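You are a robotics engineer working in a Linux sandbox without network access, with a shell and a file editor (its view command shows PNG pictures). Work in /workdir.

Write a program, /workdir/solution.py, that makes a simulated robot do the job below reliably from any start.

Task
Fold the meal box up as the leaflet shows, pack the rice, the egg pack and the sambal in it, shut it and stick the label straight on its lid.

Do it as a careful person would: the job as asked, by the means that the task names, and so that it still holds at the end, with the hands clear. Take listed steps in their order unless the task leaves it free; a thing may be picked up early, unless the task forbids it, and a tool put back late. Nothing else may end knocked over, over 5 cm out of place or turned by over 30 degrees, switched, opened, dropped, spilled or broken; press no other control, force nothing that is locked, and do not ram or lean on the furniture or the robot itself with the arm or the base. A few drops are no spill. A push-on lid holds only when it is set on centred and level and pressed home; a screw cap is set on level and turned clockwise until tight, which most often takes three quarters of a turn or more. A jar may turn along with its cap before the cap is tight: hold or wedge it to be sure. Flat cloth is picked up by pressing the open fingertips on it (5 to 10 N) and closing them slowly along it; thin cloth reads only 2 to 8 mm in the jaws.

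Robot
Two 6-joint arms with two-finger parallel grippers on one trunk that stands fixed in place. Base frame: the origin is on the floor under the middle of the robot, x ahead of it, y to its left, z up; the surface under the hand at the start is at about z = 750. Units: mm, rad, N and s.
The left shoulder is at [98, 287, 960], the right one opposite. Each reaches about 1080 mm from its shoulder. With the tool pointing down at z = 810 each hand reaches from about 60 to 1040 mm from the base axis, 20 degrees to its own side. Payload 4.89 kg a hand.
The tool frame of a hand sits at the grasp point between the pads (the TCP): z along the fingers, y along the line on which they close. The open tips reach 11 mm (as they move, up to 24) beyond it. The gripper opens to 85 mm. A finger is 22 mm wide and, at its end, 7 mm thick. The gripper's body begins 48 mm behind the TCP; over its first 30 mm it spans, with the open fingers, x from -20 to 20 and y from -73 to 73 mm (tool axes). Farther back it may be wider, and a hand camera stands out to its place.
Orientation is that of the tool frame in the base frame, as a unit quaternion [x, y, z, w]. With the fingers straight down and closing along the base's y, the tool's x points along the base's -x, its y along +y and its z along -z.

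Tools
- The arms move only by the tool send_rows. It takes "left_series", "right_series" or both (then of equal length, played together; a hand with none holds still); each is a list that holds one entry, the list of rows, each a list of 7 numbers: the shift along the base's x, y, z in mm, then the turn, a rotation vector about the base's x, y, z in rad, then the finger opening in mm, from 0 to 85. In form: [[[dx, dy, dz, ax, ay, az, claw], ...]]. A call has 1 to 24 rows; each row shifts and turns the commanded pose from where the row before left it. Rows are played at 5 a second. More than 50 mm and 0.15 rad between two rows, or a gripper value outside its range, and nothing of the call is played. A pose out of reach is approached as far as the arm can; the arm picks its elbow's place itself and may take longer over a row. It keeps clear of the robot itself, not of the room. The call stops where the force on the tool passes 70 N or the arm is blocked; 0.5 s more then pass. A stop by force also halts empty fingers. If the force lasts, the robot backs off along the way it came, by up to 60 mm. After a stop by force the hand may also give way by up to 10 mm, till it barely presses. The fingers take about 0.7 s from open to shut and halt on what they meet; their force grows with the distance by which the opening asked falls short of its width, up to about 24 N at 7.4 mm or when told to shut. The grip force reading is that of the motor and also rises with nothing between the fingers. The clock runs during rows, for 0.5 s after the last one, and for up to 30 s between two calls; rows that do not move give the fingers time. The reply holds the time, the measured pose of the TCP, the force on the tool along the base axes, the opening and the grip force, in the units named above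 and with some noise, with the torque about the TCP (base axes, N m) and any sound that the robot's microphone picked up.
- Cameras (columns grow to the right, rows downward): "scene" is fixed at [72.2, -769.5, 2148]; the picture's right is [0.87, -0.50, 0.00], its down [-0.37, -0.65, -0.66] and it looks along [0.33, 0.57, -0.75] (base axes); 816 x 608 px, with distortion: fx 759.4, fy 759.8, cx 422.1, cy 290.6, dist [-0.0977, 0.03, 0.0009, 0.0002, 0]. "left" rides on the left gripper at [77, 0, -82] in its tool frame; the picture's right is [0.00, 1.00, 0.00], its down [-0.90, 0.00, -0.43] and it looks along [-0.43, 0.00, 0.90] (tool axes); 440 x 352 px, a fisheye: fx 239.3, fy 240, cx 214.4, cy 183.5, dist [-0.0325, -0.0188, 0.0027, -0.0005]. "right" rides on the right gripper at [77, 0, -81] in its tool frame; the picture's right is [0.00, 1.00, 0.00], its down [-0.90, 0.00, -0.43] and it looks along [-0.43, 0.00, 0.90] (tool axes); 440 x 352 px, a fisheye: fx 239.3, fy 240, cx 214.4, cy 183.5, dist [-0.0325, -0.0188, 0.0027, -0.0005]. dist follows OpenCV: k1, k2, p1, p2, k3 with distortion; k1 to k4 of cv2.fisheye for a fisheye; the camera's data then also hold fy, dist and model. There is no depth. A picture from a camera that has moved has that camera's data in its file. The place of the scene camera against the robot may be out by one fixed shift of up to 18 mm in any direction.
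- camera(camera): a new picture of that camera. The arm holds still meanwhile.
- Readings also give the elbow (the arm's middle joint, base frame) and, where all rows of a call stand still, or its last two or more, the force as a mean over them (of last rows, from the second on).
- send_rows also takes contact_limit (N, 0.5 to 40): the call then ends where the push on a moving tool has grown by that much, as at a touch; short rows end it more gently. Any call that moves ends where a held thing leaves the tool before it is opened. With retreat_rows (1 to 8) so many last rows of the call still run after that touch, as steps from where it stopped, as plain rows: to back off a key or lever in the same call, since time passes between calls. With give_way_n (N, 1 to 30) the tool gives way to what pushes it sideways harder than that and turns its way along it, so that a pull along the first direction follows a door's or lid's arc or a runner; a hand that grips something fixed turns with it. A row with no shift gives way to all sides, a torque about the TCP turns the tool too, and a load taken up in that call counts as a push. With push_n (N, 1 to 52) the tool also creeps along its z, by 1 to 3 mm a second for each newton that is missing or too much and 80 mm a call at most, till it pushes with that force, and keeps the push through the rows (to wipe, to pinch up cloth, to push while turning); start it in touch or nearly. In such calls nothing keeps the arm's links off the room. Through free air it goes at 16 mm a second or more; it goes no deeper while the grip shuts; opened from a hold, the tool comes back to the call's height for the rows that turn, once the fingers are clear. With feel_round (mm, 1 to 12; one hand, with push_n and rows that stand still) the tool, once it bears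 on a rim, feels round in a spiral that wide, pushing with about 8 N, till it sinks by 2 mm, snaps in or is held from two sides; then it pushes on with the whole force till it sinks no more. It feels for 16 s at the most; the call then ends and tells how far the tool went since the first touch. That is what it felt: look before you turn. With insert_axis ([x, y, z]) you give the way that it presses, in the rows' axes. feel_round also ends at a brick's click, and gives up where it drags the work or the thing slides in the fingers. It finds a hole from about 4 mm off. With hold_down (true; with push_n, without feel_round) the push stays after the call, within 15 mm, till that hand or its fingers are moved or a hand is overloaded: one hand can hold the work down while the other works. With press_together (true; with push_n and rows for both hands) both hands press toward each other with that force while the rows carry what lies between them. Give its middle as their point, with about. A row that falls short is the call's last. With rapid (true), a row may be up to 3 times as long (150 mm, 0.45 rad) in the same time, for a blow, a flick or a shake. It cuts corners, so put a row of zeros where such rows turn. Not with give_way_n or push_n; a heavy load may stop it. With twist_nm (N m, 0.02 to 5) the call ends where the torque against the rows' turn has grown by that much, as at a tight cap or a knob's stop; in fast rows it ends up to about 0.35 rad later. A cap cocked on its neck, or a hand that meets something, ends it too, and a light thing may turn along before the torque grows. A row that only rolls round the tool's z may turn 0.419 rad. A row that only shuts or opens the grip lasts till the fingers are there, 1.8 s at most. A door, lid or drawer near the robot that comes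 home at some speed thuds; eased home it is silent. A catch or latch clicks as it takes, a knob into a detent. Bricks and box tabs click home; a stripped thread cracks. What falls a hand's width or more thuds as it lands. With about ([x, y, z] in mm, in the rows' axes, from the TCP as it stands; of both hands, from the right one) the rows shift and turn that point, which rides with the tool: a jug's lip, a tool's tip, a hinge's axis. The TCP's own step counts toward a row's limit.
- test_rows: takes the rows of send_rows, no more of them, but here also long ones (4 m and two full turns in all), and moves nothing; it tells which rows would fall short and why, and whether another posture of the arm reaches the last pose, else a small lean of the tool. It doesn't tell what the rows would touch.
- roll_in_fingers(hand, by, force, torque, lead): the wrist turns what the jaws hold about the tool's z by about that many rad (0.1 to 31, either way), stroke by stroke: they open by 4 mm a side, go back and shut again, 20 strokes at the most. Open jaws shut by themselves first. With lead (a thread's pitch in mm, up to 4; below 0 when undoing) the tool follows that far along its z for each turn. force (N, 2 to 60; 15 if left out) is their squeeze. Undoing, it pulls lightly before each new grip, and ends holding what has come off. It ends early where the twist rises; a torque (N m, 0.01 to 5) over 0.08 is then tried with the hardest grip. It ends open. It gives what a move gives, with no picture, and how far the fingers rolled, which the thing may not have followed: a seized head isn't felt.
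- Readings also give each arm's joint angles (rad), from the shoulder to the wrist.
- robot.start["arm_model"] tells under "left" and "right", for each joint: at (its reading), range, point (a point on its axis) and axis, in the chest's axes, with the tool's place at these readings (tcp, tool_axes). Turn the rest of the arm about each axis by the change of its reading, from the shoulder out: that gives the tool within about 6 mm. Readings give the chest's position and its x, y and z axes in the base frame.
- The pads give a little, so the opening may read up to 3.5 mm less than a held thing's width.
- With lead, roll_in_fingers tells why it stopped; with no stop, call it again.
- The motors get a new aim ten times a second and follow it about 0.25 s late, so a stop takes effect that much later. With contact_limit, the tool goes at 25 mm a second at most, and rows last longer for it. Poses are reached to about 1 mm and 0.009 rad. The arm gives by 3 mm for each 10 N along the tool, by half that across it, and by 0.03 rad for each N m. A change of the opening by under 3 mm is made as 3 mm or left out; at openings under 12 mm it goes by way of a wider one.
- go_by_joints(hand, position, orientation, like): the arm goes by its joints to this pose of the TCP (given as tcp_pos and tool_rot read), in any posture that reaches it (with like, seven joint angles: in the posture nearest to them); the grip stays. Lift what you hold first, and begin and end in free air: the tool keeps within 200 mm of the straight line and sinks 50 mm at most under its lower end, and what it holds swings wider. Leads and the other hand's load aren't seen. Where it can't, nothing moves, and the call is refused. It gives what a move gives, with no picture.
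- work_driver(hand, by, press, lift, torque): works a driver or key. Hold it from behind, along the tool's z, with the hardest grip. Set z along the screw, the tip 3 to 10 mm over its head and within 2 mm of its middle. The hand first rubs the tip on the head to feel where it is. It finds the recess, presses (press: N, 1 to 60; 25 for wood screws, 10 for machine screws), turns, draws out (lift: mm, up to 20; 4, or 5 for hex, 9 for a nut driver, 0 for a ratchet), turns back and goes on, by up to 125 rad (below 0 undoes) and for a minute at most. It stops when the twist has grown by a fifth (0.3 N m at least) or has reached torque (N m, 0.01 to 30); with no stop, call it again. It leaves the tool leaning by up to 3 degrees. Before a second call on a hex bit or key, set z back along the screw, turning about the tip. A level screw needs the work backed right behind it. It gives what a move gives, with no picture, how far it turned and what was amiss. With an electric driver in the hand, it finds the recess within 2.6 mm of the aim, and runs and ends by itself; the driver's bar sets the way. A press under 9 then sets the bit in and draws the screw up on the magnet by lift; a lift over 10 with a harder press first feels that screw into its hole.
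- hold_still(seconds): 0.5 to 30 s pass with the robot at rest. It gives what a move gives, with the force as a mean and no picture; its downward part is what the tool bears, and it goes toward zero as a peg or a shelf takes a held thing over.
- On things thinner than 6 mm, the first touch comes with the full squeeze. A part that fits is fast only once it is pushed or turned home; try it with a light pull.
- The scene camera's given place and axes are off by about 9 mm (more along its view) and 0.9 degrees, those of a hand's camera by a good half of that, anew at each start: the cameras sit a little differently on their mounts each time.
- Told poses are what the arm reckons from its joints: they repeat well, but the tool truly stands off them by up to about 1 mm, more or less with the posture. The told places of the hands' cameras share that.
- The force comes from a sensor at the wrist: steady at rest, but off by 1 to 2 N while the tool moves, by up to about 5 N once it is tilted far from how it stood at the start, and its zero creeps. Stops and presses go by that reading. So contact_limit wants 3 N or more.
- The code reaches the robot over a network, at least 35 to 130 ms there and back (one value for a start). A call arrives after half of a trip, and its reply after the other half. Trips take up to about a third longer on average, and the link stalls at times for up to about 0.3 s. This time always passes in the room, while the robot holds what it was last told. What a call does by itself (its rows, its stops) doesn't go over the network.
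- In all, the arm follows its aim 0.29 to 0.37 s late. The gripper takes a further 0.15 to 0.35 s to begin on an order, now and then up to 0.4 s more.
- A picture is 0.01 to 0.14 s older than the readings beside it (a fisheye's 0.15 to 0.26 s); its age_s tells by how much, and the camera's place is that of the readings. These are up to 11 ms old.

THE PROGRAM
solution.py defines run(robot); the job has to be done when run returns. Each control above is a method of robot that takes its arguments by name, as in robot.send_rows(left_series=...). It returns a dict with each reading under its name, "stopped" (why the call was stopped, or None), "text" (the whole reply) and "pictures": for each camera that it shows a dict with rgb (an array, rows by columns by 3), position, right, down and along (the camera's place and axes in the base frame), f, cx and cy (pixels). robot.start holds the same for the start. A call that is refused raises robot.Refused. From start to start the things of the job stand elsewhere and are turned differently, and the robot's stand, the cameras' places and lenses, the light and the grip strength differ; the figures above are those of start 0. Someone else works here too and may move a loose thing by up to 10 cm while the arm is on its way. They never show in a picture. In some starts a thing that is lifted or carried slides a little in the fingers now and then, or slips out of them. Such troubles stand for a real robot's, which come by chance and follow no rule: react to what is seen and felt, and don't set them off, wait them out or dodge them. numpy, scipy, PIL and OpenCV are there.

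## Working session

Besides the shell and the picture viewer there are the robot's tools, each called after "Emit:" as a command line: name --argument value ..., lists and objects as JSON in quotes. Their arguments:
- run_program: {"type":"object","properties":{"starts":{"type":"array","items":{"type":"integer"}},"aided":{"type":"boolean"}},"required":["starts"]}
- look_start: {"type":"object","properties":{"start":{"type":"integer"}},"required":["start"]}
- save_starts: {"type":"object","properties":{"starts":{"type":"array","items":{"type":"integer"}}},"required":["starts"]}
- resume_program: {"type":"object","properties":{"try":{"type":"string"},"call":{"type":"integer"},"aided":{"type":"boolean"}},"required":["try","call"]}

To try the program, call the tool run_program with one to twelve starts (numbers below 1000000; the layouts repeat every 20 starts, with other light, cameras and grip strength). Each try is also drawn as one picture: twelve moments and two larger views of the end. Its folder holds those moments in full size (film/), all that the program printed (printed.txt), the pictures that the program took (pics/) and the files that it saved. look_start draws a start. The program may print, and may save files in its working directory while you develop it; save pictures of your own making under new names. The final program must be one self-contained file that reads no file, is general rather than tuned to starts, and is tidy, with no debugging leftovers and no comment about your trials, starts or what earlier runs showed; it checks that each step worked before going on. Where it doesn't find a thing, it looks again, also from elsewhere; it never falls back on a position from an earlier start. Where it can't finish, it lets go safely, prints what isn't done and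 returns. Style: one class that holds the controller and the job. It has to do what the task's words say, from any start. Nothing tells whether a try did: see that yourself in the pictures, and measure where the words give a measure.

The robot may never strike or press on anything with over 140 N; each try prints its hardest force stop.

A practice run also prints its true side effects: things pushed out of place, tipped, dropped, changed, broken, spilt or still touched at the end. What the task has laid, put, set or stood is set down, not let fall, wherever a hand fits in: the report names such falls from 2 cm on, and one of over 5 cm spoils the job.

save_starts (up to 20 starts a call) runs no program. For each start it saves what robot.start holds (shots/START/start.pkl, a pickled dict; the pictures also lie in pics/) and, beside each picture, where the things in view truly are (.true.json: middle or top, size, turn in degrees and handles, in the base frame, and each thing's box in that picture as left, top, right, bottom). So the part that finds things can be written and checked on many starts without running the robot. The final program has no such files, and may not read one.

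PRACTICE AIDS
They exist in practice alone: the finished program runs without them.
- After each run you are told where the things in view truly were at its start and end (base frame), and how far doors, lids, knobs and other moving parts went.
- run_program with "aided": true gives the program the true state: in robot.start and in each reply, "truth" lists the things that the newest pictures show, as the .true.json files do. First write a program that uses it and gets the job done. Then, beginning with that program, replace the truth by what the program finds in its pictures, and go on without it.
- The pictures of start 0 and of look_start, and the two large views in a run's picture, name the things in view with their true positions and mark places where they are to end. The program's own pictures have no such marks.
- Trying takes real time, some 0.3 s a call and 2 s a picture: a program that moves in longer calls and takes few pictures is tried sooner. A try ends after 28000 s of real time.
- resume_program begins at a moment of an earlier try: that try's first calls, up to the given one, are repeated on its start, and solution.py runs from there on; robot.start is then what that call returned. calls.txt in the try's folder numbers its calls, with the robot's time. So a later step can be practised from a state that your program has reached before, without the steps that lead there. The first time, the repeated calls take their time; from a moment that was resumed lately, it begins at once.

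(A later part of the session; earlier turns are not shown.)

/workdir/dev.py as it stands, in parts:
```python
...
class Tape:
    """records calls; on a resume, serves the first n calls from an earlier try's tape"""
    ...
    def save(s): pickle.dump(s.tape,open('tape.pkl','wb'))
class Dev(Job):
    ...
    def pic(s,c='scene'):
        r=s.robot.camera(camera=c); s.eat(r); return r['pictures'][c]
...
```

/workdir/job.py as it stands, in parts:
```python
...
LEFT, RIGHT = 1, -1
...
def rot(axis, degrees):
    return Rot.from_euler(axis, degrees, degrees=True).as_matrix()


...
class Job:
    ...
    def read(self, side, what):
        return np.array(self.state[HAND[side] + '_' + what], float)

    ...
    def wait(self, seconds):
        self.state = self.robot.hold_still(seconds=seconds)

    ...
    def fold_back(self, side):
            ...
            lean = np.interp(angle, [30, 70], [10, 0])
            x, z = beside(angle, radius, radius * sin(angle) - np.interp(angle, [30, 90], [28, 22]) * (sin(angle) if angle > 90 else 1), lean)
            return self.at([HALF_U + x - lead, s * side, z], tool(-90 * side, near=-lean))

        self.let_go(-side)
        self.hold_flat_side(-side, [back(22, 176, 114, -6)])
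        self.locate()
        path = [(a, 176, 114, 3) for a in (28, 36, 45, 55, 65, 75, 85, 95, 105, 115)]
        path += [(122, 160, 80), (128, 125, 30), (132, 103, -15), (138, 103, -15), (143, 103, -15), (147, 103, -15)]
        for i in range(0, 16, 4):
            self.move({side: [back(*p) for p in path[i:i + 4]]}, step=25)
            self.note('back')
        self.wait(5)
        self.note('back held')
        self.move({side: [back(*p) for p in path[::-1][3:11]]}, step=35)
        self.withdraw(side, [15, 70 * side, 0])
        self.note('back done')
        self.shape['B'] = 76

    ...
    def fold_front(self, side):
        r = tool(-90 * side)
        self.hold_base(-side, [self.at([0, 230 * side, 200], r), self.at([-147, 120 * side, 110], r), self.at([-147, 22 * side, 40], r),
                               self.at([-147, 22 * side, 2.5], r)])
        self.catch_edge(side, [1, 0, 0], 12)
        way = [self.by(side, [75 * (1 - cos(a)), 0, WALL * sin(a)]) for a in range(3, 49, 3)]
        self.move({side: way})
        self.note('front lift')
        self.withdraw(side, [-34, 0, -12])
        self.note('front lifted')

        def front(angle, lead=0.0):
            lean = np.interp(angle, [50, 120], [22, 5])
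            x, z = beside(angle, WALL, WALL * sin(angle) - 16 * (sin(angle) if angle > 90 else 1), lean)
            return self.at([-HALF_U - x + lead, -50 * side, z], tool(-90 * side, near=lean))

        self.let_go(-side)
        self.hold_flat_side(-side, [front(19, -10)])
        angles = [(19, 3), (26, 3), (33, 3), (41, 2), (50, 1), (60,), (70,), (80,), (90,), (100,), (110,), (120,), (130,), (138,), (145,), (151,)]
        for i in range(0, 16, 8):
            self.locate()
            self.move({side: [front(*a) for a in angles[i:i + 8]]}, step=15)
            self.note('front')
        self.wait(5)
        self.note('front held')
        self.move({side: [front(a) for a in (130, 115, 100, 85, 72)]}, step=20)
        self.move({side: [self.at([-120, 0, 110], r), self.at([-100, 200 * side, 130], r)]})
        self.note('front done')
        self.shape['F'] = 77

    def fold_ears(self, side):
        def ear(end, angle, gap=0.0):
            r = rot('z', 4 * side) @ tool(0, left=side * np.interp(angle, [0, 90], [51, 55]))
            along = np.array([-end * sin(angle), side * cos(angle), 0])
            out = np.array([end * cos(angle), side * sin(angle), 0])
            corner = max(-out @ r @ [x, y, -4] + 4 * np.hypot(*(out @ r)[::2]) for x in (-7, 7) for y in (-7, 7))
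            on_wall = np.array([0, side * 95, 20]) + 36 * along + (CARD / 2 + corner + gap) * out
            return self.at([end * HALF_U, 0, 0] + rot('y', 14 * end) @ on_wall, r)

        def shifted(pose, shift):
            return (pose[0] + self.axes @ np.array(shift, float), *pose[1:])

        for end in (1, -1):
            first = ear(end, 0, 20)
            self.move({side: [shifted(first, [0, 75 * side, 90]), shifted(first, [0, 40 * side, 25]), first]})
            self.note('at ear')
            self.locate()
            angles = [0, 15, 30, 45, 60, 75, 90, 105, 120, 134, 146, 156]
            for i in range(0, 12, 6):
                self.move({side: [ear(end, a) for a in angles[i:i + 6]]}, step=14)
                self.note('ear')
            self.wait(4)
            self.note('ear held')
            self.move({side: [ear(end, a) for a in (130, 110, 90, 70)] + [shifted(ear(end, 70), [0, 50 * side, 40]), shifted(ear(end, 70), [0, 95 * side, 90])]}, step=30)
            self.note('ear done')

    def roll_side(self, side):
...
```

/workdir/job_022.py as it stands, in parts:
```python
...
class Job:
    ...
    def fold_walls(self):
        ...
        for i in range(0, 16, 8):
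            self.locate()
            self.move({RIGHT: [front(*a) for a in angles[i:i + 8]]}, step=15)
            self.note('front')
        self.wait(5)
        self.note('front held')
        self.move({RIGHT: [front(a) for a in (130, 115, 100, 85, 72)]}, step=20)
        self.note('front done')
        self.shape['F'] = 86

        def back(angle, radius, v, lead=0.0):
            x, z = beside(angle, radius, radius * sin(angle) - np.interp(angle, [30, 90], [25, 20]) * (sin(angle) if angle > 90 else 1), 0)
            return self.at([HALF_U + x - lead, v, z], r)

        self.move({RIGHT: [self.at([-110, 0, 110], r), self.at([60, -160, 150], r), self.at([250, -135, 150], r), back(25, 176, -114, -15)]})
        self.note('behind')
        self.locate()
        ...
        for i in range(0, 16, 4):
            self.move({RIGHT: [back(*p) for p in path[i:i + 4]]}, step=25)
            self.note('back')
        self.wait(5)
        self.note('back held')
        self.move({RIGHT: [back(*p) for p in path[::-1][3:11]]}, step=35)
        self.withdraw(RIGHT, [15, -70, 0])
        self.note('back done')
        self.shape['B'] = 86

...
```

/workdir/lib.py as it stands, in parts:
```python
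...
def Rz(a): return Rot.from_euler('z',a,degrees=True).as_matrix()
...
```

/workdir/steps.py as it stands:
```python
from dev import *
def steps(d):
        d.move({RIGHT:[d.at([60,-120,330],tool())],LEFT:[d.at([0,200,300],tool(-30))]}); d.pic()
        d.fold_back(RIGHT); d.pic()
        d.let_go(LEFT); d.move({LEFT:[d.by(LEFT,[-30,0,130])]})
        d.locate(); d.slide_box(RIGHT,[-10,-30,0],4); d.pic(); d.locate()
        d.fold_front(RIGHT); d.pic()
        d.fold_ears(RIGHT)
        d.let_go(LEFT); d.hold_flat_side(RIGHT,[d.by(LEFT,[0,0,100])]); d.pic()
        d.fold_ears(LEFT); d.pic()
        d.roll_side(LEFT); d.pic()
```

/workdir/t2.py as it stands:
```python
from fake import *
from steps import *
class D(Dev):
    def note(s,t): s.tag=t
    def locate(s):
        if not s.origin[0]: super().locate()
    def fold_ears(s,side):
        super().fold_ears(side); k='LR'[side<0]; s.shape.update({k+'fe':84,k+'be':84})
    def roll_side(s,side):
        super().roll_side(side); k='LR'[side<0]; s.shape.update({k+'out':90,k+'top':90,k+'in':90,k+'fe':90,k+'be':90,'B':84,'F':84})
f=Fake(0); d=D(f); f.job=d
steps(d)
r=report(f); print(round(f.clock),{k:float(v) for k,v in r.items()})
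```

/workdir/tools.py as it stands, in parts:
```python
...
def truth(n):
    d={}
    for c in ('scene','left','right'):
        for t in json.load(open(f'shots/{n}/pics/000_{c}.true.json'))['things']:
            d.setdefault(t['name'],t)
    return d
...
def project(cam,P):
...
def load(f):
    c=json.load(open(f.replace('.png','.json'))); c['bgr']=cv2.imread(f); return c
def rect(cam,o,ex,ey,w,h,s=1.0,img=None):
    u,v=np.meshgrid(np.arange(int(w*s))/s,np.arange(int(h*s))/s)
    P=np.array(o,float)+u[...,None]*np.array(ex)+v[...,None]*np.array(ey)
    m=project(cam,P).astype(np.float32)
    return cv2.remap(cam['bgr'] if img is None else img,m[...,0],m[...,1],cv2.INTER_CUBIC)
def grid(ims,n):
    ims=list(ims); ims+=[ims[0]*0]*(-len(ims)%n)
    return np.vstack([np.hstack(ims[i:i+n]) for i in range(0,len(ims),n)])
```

View /workdir/runs/028_start0/film.png

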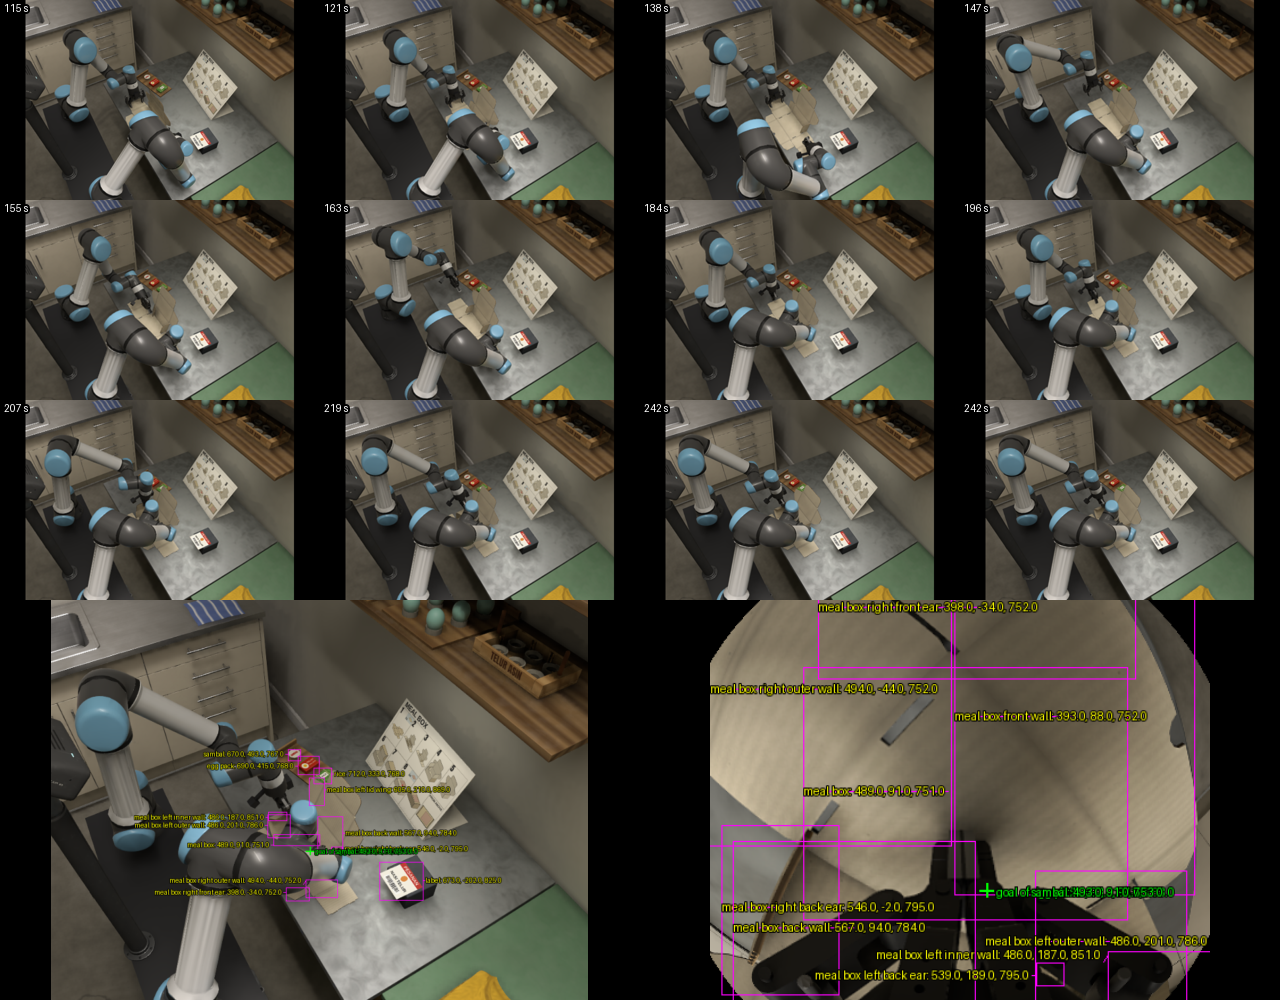

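```bash
cd /workdir; python - <<'E'
s=open('job.py').read()
s=s.replace("(132, 103, -15), (138, 103, -15), (143, 103, -15), (147, 103, -15)]","(134, 103, -15), (143, 103, -15), (151, 103, -15), (157, 103, -15)]")
s=s.replace("(130,), (138,), (145,), (151,)]","(131,), (141,), (150,), (158,)]")
s=s.replace("first = ear(end, 0, 20)","first = ear(end, 0, 45)")
s=s.replace("rot('y', 14 * end)","rot('y', 4 * end)")
s=s.replace("self.shape['B'] = 76","self.shape['B'] = 86").replace("self.shape['F'] = 77","self.shape['F'] = 86")
s=s.replace("self.wait(5)","self.wait(4)")
s=s.replace("shifted(first, [0, 75 * side, 90]), shifted(first, [0, 40 * side, 25]), first]","shifted(first, [0, 60 * side, 110]), shifted(first, [0, 15 * side, 30]), first]")
open('job.py','w').write(s)
s=open('steps.py').read()
s=s.replace("[-10,-30,0],4)","[25,-20,0],2)").replace("        d.roll_side(LEFT); d.pic()\n","")
open('steps.py','w').write(s)
E
cat > solution.py <<'E'
import sys; sys.path.insert(0,'/workdir')
from steps import *
def run(robot):
    t=Tape(robot,'023_start0',19)
    try:
        d=Dev(t); steps(d)
        print(time.time()-d.t0)
    finally: t.save()
E
python t2.py
```

```text
157 {(49, 'at ear', 'r', 'foll+/Rbe'): 4.3, (54, 'at ear', 'r', 'foll+/Rfe'): 4.7, (54, 'at ear', 'r', 'link+/Rfe'): 5.2, (55, 'ear', 'r', 'link-/Rfe'): 1.7, (55, 'ear', 'r', 'palm/Rfe'): 3.1, (55, 'ear', 'r', 'link+/Rfe'): 4.0, (55, 'ear', 'r', 'coup-/Rfe'): 4.6, (55, 'ear', 'r', 'link+/F'): 5.4, (63, 'at ear', 'l', 'foll-/Lbe'): 4.3, (68, 'at ear', 'l', 'foll-/Lfe'): 4.7, (68, 'at ear', 'l', 'link-/Lfe'): 5.2, (69, 'ear', 'l', 'link+/Lfe'): 1.7, (69, 'ear', 'l', 'palm/Lfe'): 3.1, (69, 'ear', 'l', 'link-/Lfe'): 4.0, (69, 'ear', 'l', 'coup+/Lfe'): 4.6, (69, 'ear', 'l', 'link-/F'): 5.4}
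```

Emit:
resume_program --try "023_start0" --call 19 --aided true

```text
start 0: the program ran to its end; ended at 176 s after 54 calls; force stops 1, the hardest at 70 N; side effects: meal label feed tipped; meal right inner is still touched; picture: runs/029_start0/film.png
truly, at the start (base frame, mm): meal box middle [505.0, 119.0, 751.0], turned -92.0 degrees; rice middle [712.0, 333.0, 768.0], turned 15.0 degrees; meal box inside top [509.0, 119.0, 753.0], turned -92.0 degrees; egg pack middle [690.0, 415.0, 768.0], turned 15.0 degrees; sambal middle [670.0, 493.0, 767.0], turned 15.0 degrees; label middle [673.0, -202.0, 825.0], turned -94.0 degrees; meal box right back ear middle [596.0, -6.0, 751.0], turned to 0.0 degrees (shut 90.0, open 0.0); meal box right outer wall middle [500.0, -16.0, 751.0], turned to -0.0 degrees (shut 90.0, open 0.0); meal box right wall top middle [499.0, -56.0, 751.0], turned to 0.0 degrees (shut 90.0, open 0.0); meal box right inner wall middle [498.0, -95.0, 751.0], turned to 0.0 degrees (shut 90.0, open 0.0); meal board middle [689.0, 420.0, 765.0], turned 15.0 degrees; meal box right lid wing middle [693.0, -2.0, 751.0], turned to 0.0 degrees (shut 90.0, open 0.0); meal box left inner wall middle [512.0, 333.0, 751.0], turned to 0.0 degrees (shut 90.0, open 0.0); meal box back wall middle [602.0, 116.0, 751.0], turned to -0.0 degrees (shut 90.0, open 0.0); meal box right front ear middle [405.0, 0.0, 751.0], turned to -0.0 degrees (shut 90.0, open 0.0); meal box left wall top middle [511.0, 294.0, 751.0], turned to 0.0 degrees (shut 90.0, open 0.0)
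truly, at the end (base frame, mm): meal box middle [518.0, 105.0, 752.0], turned -92.0 degrees; rice middle [712.0, 333.0, 768.0], turned 15.0 degrees; meal box inside top [522.0, 105.0, 753.0], turned -92.0 degrees; egg pack middle [690.0, 415.0, 768.0], turned 15.0 degrees; sambal middle [670.0, 493.0, 767.0], turned 15.0 degrees; label middle [575.0, -178.0, 784.0], turned -105.0 degrees; meal box right inner wall middle [511.0, -109.0, 751.0], turned to 0.6 degrees (shut 90.0, open 0.0); meal box right wall top middle [512.0, -70.0, 751.0], turned to -0.5 degrees (shut 90.0, open 0.0); meal box right outer wall middle [514.0, -30.0, 752.0], turned to -0.0 degrees (shut 90.0, open 0.0); meal box right back ear middle [592.0, -18.0, 783.0], turned to -17.7 degrees (shut 90.0, open 0.0); meal box right front ear middle [474.0, 11.0, 792.0], turned to 88.1 degrees (shut 90.0, open 0.0); meal box left inner wall middle [526.0, 319.0, 752.0], turned to 0.1 degrees (shut 90.0, open 0.0); meal box left wall top middle [524.0, 280.0, 752.0], turned to -0.2 degrees (shut 90.0, open 0.0); label feeder middle [629.0, -192.0, 805.0], turned -105.0 degrees; meal box left front ear middle [480.0, 202.0, 792.0], turned to 87.9 degrees (shut 90.0, open 0.0); meal box left outer wall middle [523.0, 240.0, 752.0], turned to 0.0 degrees (shut 90.0, open 0.0)
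truly, parts that move: meal box right back ear turns from 90 (shut) to 0 (open) degrees: 0 at the start, -41.6 to 0 on the way, -17.7 at the end; meal box right outer wall turns from 90 (shut) to 0 (open) degrees: -0 at the start, -0.5 to 0.4 on the way, -0 at the end; meal box right wall top turns from 90 (shut) to 0 (open) degrees: 0 at the start, -0.5 to 0 on the way, -0.5 at the end; meal box right inner wall turns from 90 (shut) to 0 (open) degrees: 0 at the start, 0 to 0.6 on the way, 0.6 at the end; meal box right lid wing turns from 90 (shut) to 0 (open) degrees: 0 at the start, 0 to 10.7 on the way, 1 at the end; meal box left inner wall turns from 90 (shut) to 0 (open) degrees: 0 at the start, 0 to 0.7 on the way, 0.1 at the end; meal box back wall turns from 90 (shut) to 0 (open) degrees: -0 at the start, -0 to 152.2 on the way, 74.6 at the end; meal box right front ear turns from 90 (shut) to 0 (open) degrees: -0 at the start, -28.7 to 152.3 on the way, 88.1 at the end
2 |r [-113.2 -22.9 53.6] F[-8.5 -0.5 3.6] w0 | F=48
front lifted #39 t=84.8 |r [-143.6 -22.5 40.7] F[0.1 0.8 0. ] w0 | F=19
side held #42 t=90.6 |l [0.2 204.8 2.7] F[-2.6 -3.5 26.8] w85 |r [-147.7 49.3 7.6] F[-0.7 -0.1 -0.9] w0 | 
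front #43 t=92.9 |r [-85.3 49.3 56.1] F[-3.6 -0.1 -0.2] w0 | F=77 box[3. 0. 0.] yaw1 tilt0
front #44 t=95.2 |l [-0. 205.3 2.5] F[-1.1 -1. 25.8] w85 |r [-20. 49.7 33.3] F[-13.4 -5.4 24.8] w0 | F=142 Lfe=-8 Rfe=-8 box[2. 1. 0.] yaw0 tilt0
front held #45 t=99.8 |r [-17.2 49.5 28.9] F[-3.8 -1.9 14.1] w0 | F=149 Lfe=-29 Rfe=-29 box[2. 1. 0.] yaw0 tilt0
front done #47 t=104.9 |r [-100. -200. 129.7] F[0. 0.3 0. ] w0 | Lfe=-11 Rfe=-11 box[2. 1. 1.] yaw0 tilt0
     >> ['stopped in row 16 (right hand): the force on the tool passed its limit at 70 N (the readings are from after the stop); the commanded pose is now the measured one']
at ear #49 t=108.8 |l [0.4 205.7 4.6] F[-2.3 -0.1 11.4] w81 |r [121.2 -157.6 68.3] F[-2.1 1. 5.4] w0 | box[2. 1. 1.] yaw0 tilt0
ear #50 t=111.8 |l [-1.4 204.7 4.3] F[-1.5 -0.4 9.8] w82 |r [28.2 -112.1 22.4] F[-0.5 -1.1 0.8] w0 | Rbe=-18 box[-11.9 5.2 1. ] yaw-3 tilt0
ear #51 t=113.7 |r [35.8 -67.1 22.1] F[-0.3 -0.9 1.3] w0 | B=78 box[-11.9 5.2 1. ] yaw-3 tilt0
ear held #52 t=118.2 | box[-11.9 5.2 1. ] yaw-3 tilt0
ear done #53 t=121.0 |r [29.9 -210.7 112.5] F[-0. -0.6 0.6] w0 | box[-12.9 5.2 1. ] yaw-3 tilt0
at ear #54 t=123.1 |r [-119.8 -131.2 16.5] F[-0. -0.8 1.4] w0 | F=85 box[-12.9 5.2 1. ] yaw-3 tilt0
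ear #55 t=125.2 |l [1.1 199.8 4.3] F[-1.3 0.3 9.7] w82 |r [-29.6 -111.8 22.5] F[-0.8 -1.8 0.5] w0 | Rfe=72
ear #56 t=127.3 |r [-36.8 -67.5 22.1] F[1. -1.1 1.6] w0 | Rfe=152 F=78
ear held #57 t=132.1 | 
ear done #58 t=134.8 |r [-31.5 -209.9 112.9] F[0.4 -0.5 1.1] w0 | Rfe=88
side held #61 t=144.2 |l [0.3 200.1 125.3] F[-0.3 -0.7 0.9] w85 |r [-0.2 -205.5 3. ] F[-2.4 0.3 28.5] w84 | 
at ear #63 t=148.1 |l [118.9 130.6 16.9] F[-1. -0.2 3.2] w0 |r [0.1 -205.3 2.2] F[-2.1 1. 27. ] w86 | 
ear #64 t=150.6 |l [29.1 112. 22.4] F[0.3 0.6 2.3] w0 | Lbe=73
ear #65 t=152.7 |l [36. 66.9 22.3] F[-1.5 0.4 3.6] w0 | Lbe=150 B=75
ear held #66 t=157.2 | 
ear done #67 t=160.7 |l [30.6 209.7 113.1] F[-0.9 -0.9 3. ] w0 | Lbe=86
at ear #68 t=162.8 |l [-120.2 131. 16.3] F[-0.9 -0.4 2.7] w0 | 
ear #69 t=165.3 |l [-28.8 110.7 22.9] F[-1. 0.9 3.3] w0 | Lfe=73
ear #70 t=167.3 |l [-36.3 66.8 22.6] F[-0.4 0.5 3.1] w0 | Lfe=152
ear held #71 t=171.8 | 
ear done #72 t=175.5 |l [-30.2 209.3 112.1] F[-1.3 -0.8 3.3] w0 | Lfe=88
313.21485018730164
```

```bash
cd /workdir; cut -c1-200 runs/029_start0/printed.txt | head -24
```

```text
back #19 t=43.4 |l [1.3 203.6 2.3] F[-4. -3.1 27.3] w86 |r [6.7 -30.2 80.8] F[0.7 -0.5 1.6] w0 | lid=8 B=125 Rwing=1
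back #20 t=45.3 |r [2.1 14.1 46.2] F[8.3 -8.5 29.9] w0 | B=144 Lbe=-10
back held #21 t=49.9 |r [-3.6 14.5 37. ] F[0.1 -5.2 13.6] w0 | B=152 Lbe=-42 Rbe=-42
back done #23 t=55.1 |r [132.1 -183.7 145.3] F[0.1 0.6 0.1] w0 | Lbe=-17 Rbe=-17 lid=4
     >> ['stopped in row 2 (left hand): the held thing left the tool; the commanded pose is now the measured one']
tuck held #29 t=64.1 |l [-28. 203.2 155.9] F[0.2 -0.2 1.1] w85 |r [101. -0.8 213.4] F[0.1 0.5 -0.1] w3 | lid=4 B=77
slid #30 t=65.5 |l [-45.1 224.8 155.9] F[0.2 -0.1 1.3] w85 | box[-1.3 -0.1 1. ] yaw-0 tilt0
slid #32 t=69.5 |r [102.5 -191.6 283.6] F[0. 0.3 0.1] w60 | box[-2.3 -0.1 0. ] yaw-0 tilt0
base held #35 t=75.1 |l [-20.7 -0.1 7.4] F[-3.4 -1.1 31. ] w32 |r [-147.4 -23.1 2.6] F[-0.1 0.7 -0.5] w0 | 
landed #36 t=77.2 |r [-148. -23.1 0. ] F[0.3 -0.3 4.6] w0 | 
edge #37 t=79.7 |r [-137.9 -22.5 -0.1] F[-9.8 0.6 4.3] w0 | 
front lift #38 t=83.7 |l [-20.1 -0.1 7.5] F[-1.4 -1.5 30.6] w32 |r [-113.2 -22.9 53.6] F[-8.5 -0.5 3.6] w0 | F=48
front lifted #39 t=84.8 |r [-143.6 -22.5 40.7] F[0.1 0.8 0. ] w0 | F=19
side held #42 t=90.6 |l [0.2 204.8 2.7] F[-2.6 -3.5 26.8] w85 |r [-147.7 49.3 7.6] F[-0.7 -0.1 -0.9] w0 | 
front #43 t=92.9 |r [-85.3 49.3 56.1] F[-3.6 -0.1 -0.2] w0 | F=77 box[3. 0. 0.] yaw1 tilt0
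front #44 t=95.2 |l [-0. 205.3 2.5] F[-1.1 -1. 25.8] w85 |r [-20. 49.7 33.3] F[-13.4 -5.4 24.8] w0 | F=142 Lfe=-8 Rfe=-8 box[2. 1. 0.] yaw0 tilt0
front held #45 t=99.8 |r [-17.2 49.5 28.9] F[-3.8 -1.9 14.1] w0 | F=149 Lfe=-29 Rfe=-29 box[2. 1. 0.] yaw0 tilt0
front done #47 t=104.9 |r [-100. -200. 129.7] F[0. 0.3 0. ] w0 | Lfe=-11 Rfe=-11 box[2. 1. 1.] yaw0 tilt0
     >> ['stopped in row 16 (right hand): the force on the tool passed its limit at 70 N (the readings are from after the stop); the commanded pose is now the measured one']
at ear #49 t=108.8 |l [0.4 205.7 4.6] F[-2.3 -0.1 11.4] w81 |r [121.2 -157.6 68.3] F[-2.1 1. 5.4] w0 | box[2. 1. 1.] yaw0 tilt0
ear #50 t=111.8 |l [-1.4 204.7 4.3] F[-1.5 -0.4 9.8] w82 |r [28.2 -112.1 22.4] F[-0.5 -1.1 0.8] w0 | Rbe=-18 box[-11.9 5.2 1. ] yaw-3 tilt0
ear #51 t=113.7 |r [35.8 -67.1 22.1] F[-0.3 -0.9 1.3] w0 | B=78 box[-11.9 5.2 1. ] yaw-3 tilt0
ear held #52 t=118.2 | box[-11.9 5.2 1. ] yaw-3 tilt0
ear done #53 t=121.0 |r [29.9 -210.7 112.5] F[-0. -0.6 0.6] w0 | box[-12.9 5.2 1. ] yaw-3 tilt0
```

```bash
cd /workdir; cat > t3.py <<'E'
import tools,cv2,numpy as np
from lib import Rz
ims=[]
for n in range(20):
    T=tools.truth(n); b=T['meal box']; B=Rz(b['yaw']+90); o=np.array([*b['centre'][:2],750.])
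    best=None
    for c in ('scene',):
        cam=tools.load(f'shots/{n}/pics/000_{c}.png')
        im=tools.rect(cam,o+B@[620,480,0],-B[:,1],-B[:,0],960,880,0.35)
    for u in (-133,): cv2.line(im,(int(385*.35),int((620-u)*.35)),(int(575*.35),int((620-u)*.35)),(0,0,255),1)
    cv2.putText(im,str(n),(3,14),0,0.5,(255,255,255)); ims.append(im)
cv2.imwrite('v/a.png',tools.grid(ims,5))
E
python t3.py
```

```text
(no output)
```

View /workdir/v/a.png

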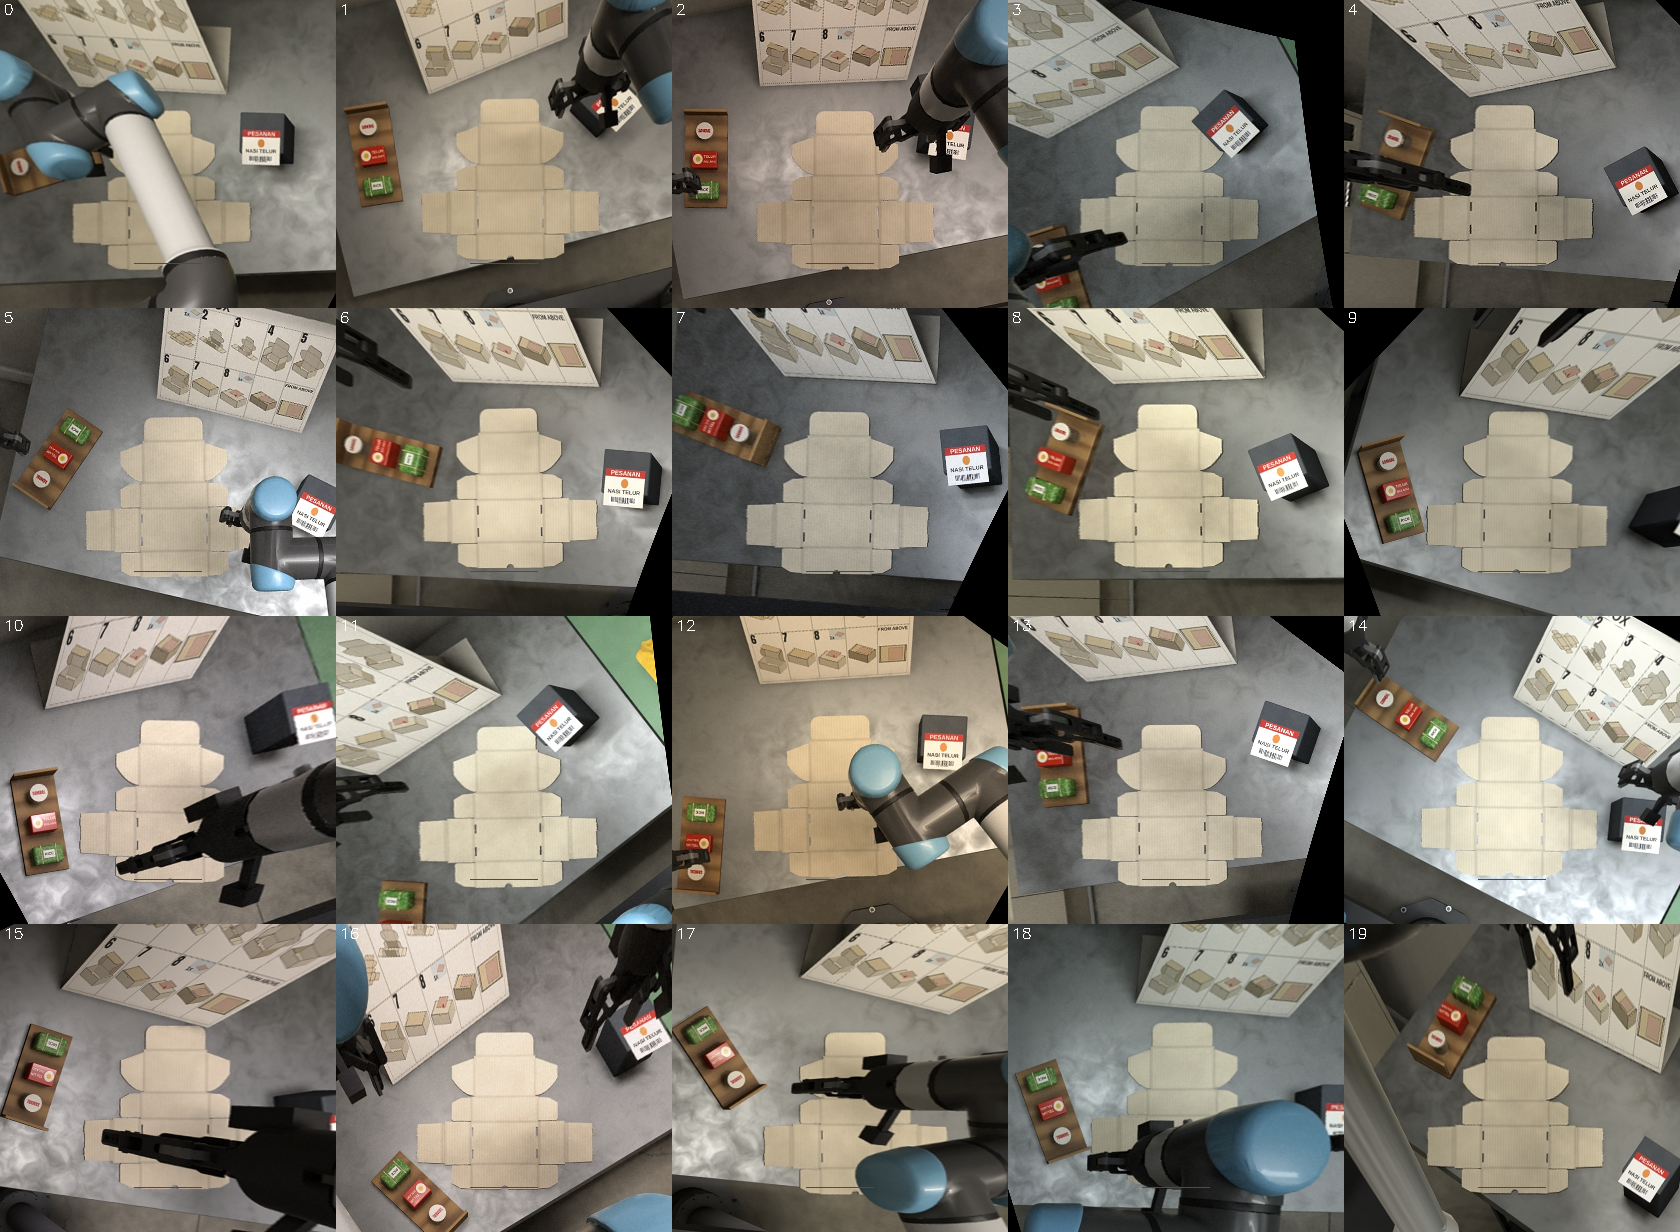

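```bash
cd /workdir; cat > t3.py <<'E'
import tools,cv2,numpy as np
from lib import Rz
pos={0:(203,75),1:(541,30),2:(891,62),3:(1139,72),4:(1573,58),5:(294,411),6:(571,361),7:(904,352),8:(1226,351),9:(1633,383),10:(180,650),11:(456,693),12:(889,655),13:(1199,640),14:(1668,765),15:(232,980),16:(490,975),17:(960,972),18:(1272,1003),19:(1628,1035)}
ims=[]
for n in range(20):
    T=tools.truth(n); b=T['meal box']; B=Rz(b['yaw']+90); o=np.array([*b['centre'][:2],750.])
    cam=tools.load(f'shots/{n}/pics/000_scene.png')
    x,y=pos[n]; x-=336*(n%5); y-=308*(n//5)
    P=o+B@[620-y/.35,480-x/.35,0]; c=tools.project(cam,P).astype(int)
    im=cv2.getRectSubPix(cam['bgr'],(56,56),(float(c[0]),float(c[1]))); im=cv2.resize(im,None,fx=4.5,fy=4.5,interpolation=cv2.INTER_CUBIC)
    cv2.putText(im,str(n),(3,14),0,0.5,(0,0,255)); ims.append(im)
cv2.imwrite('v/a.png',tools.grid(ims,5))
E
python t3.py; python - <<'E'
import json,glob
names=set()
for f in glob.glob('/workdir/runs/*/pics/*.json')+glob.glob('/workdir/shots/*/pics/*.json'):
    j=json.load(open(f))
    for t in j.get('things',[]): names.add(t['name'])
print(names)
E
```

```text
{'meal box right outer wall', 'meal box front wall', 'meal box left front ear', 'meal box leaflet', 'sambal', 'meal box right inner wall', 'meal box left wall top', 'meal box right back ear', 'meal box left lid wing', 'meal box inside', 'meal box right wall top', 'meal box back wall', 'rice', 'meal box left inner wall', 'meal box tuck flap', 'label feeder', 'meal box', 'meal board', 'meal box right front ear', 'label', 'meal box right lid wing', 'meal box lid', 'egg pack', 'meal box left back ear'}
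```

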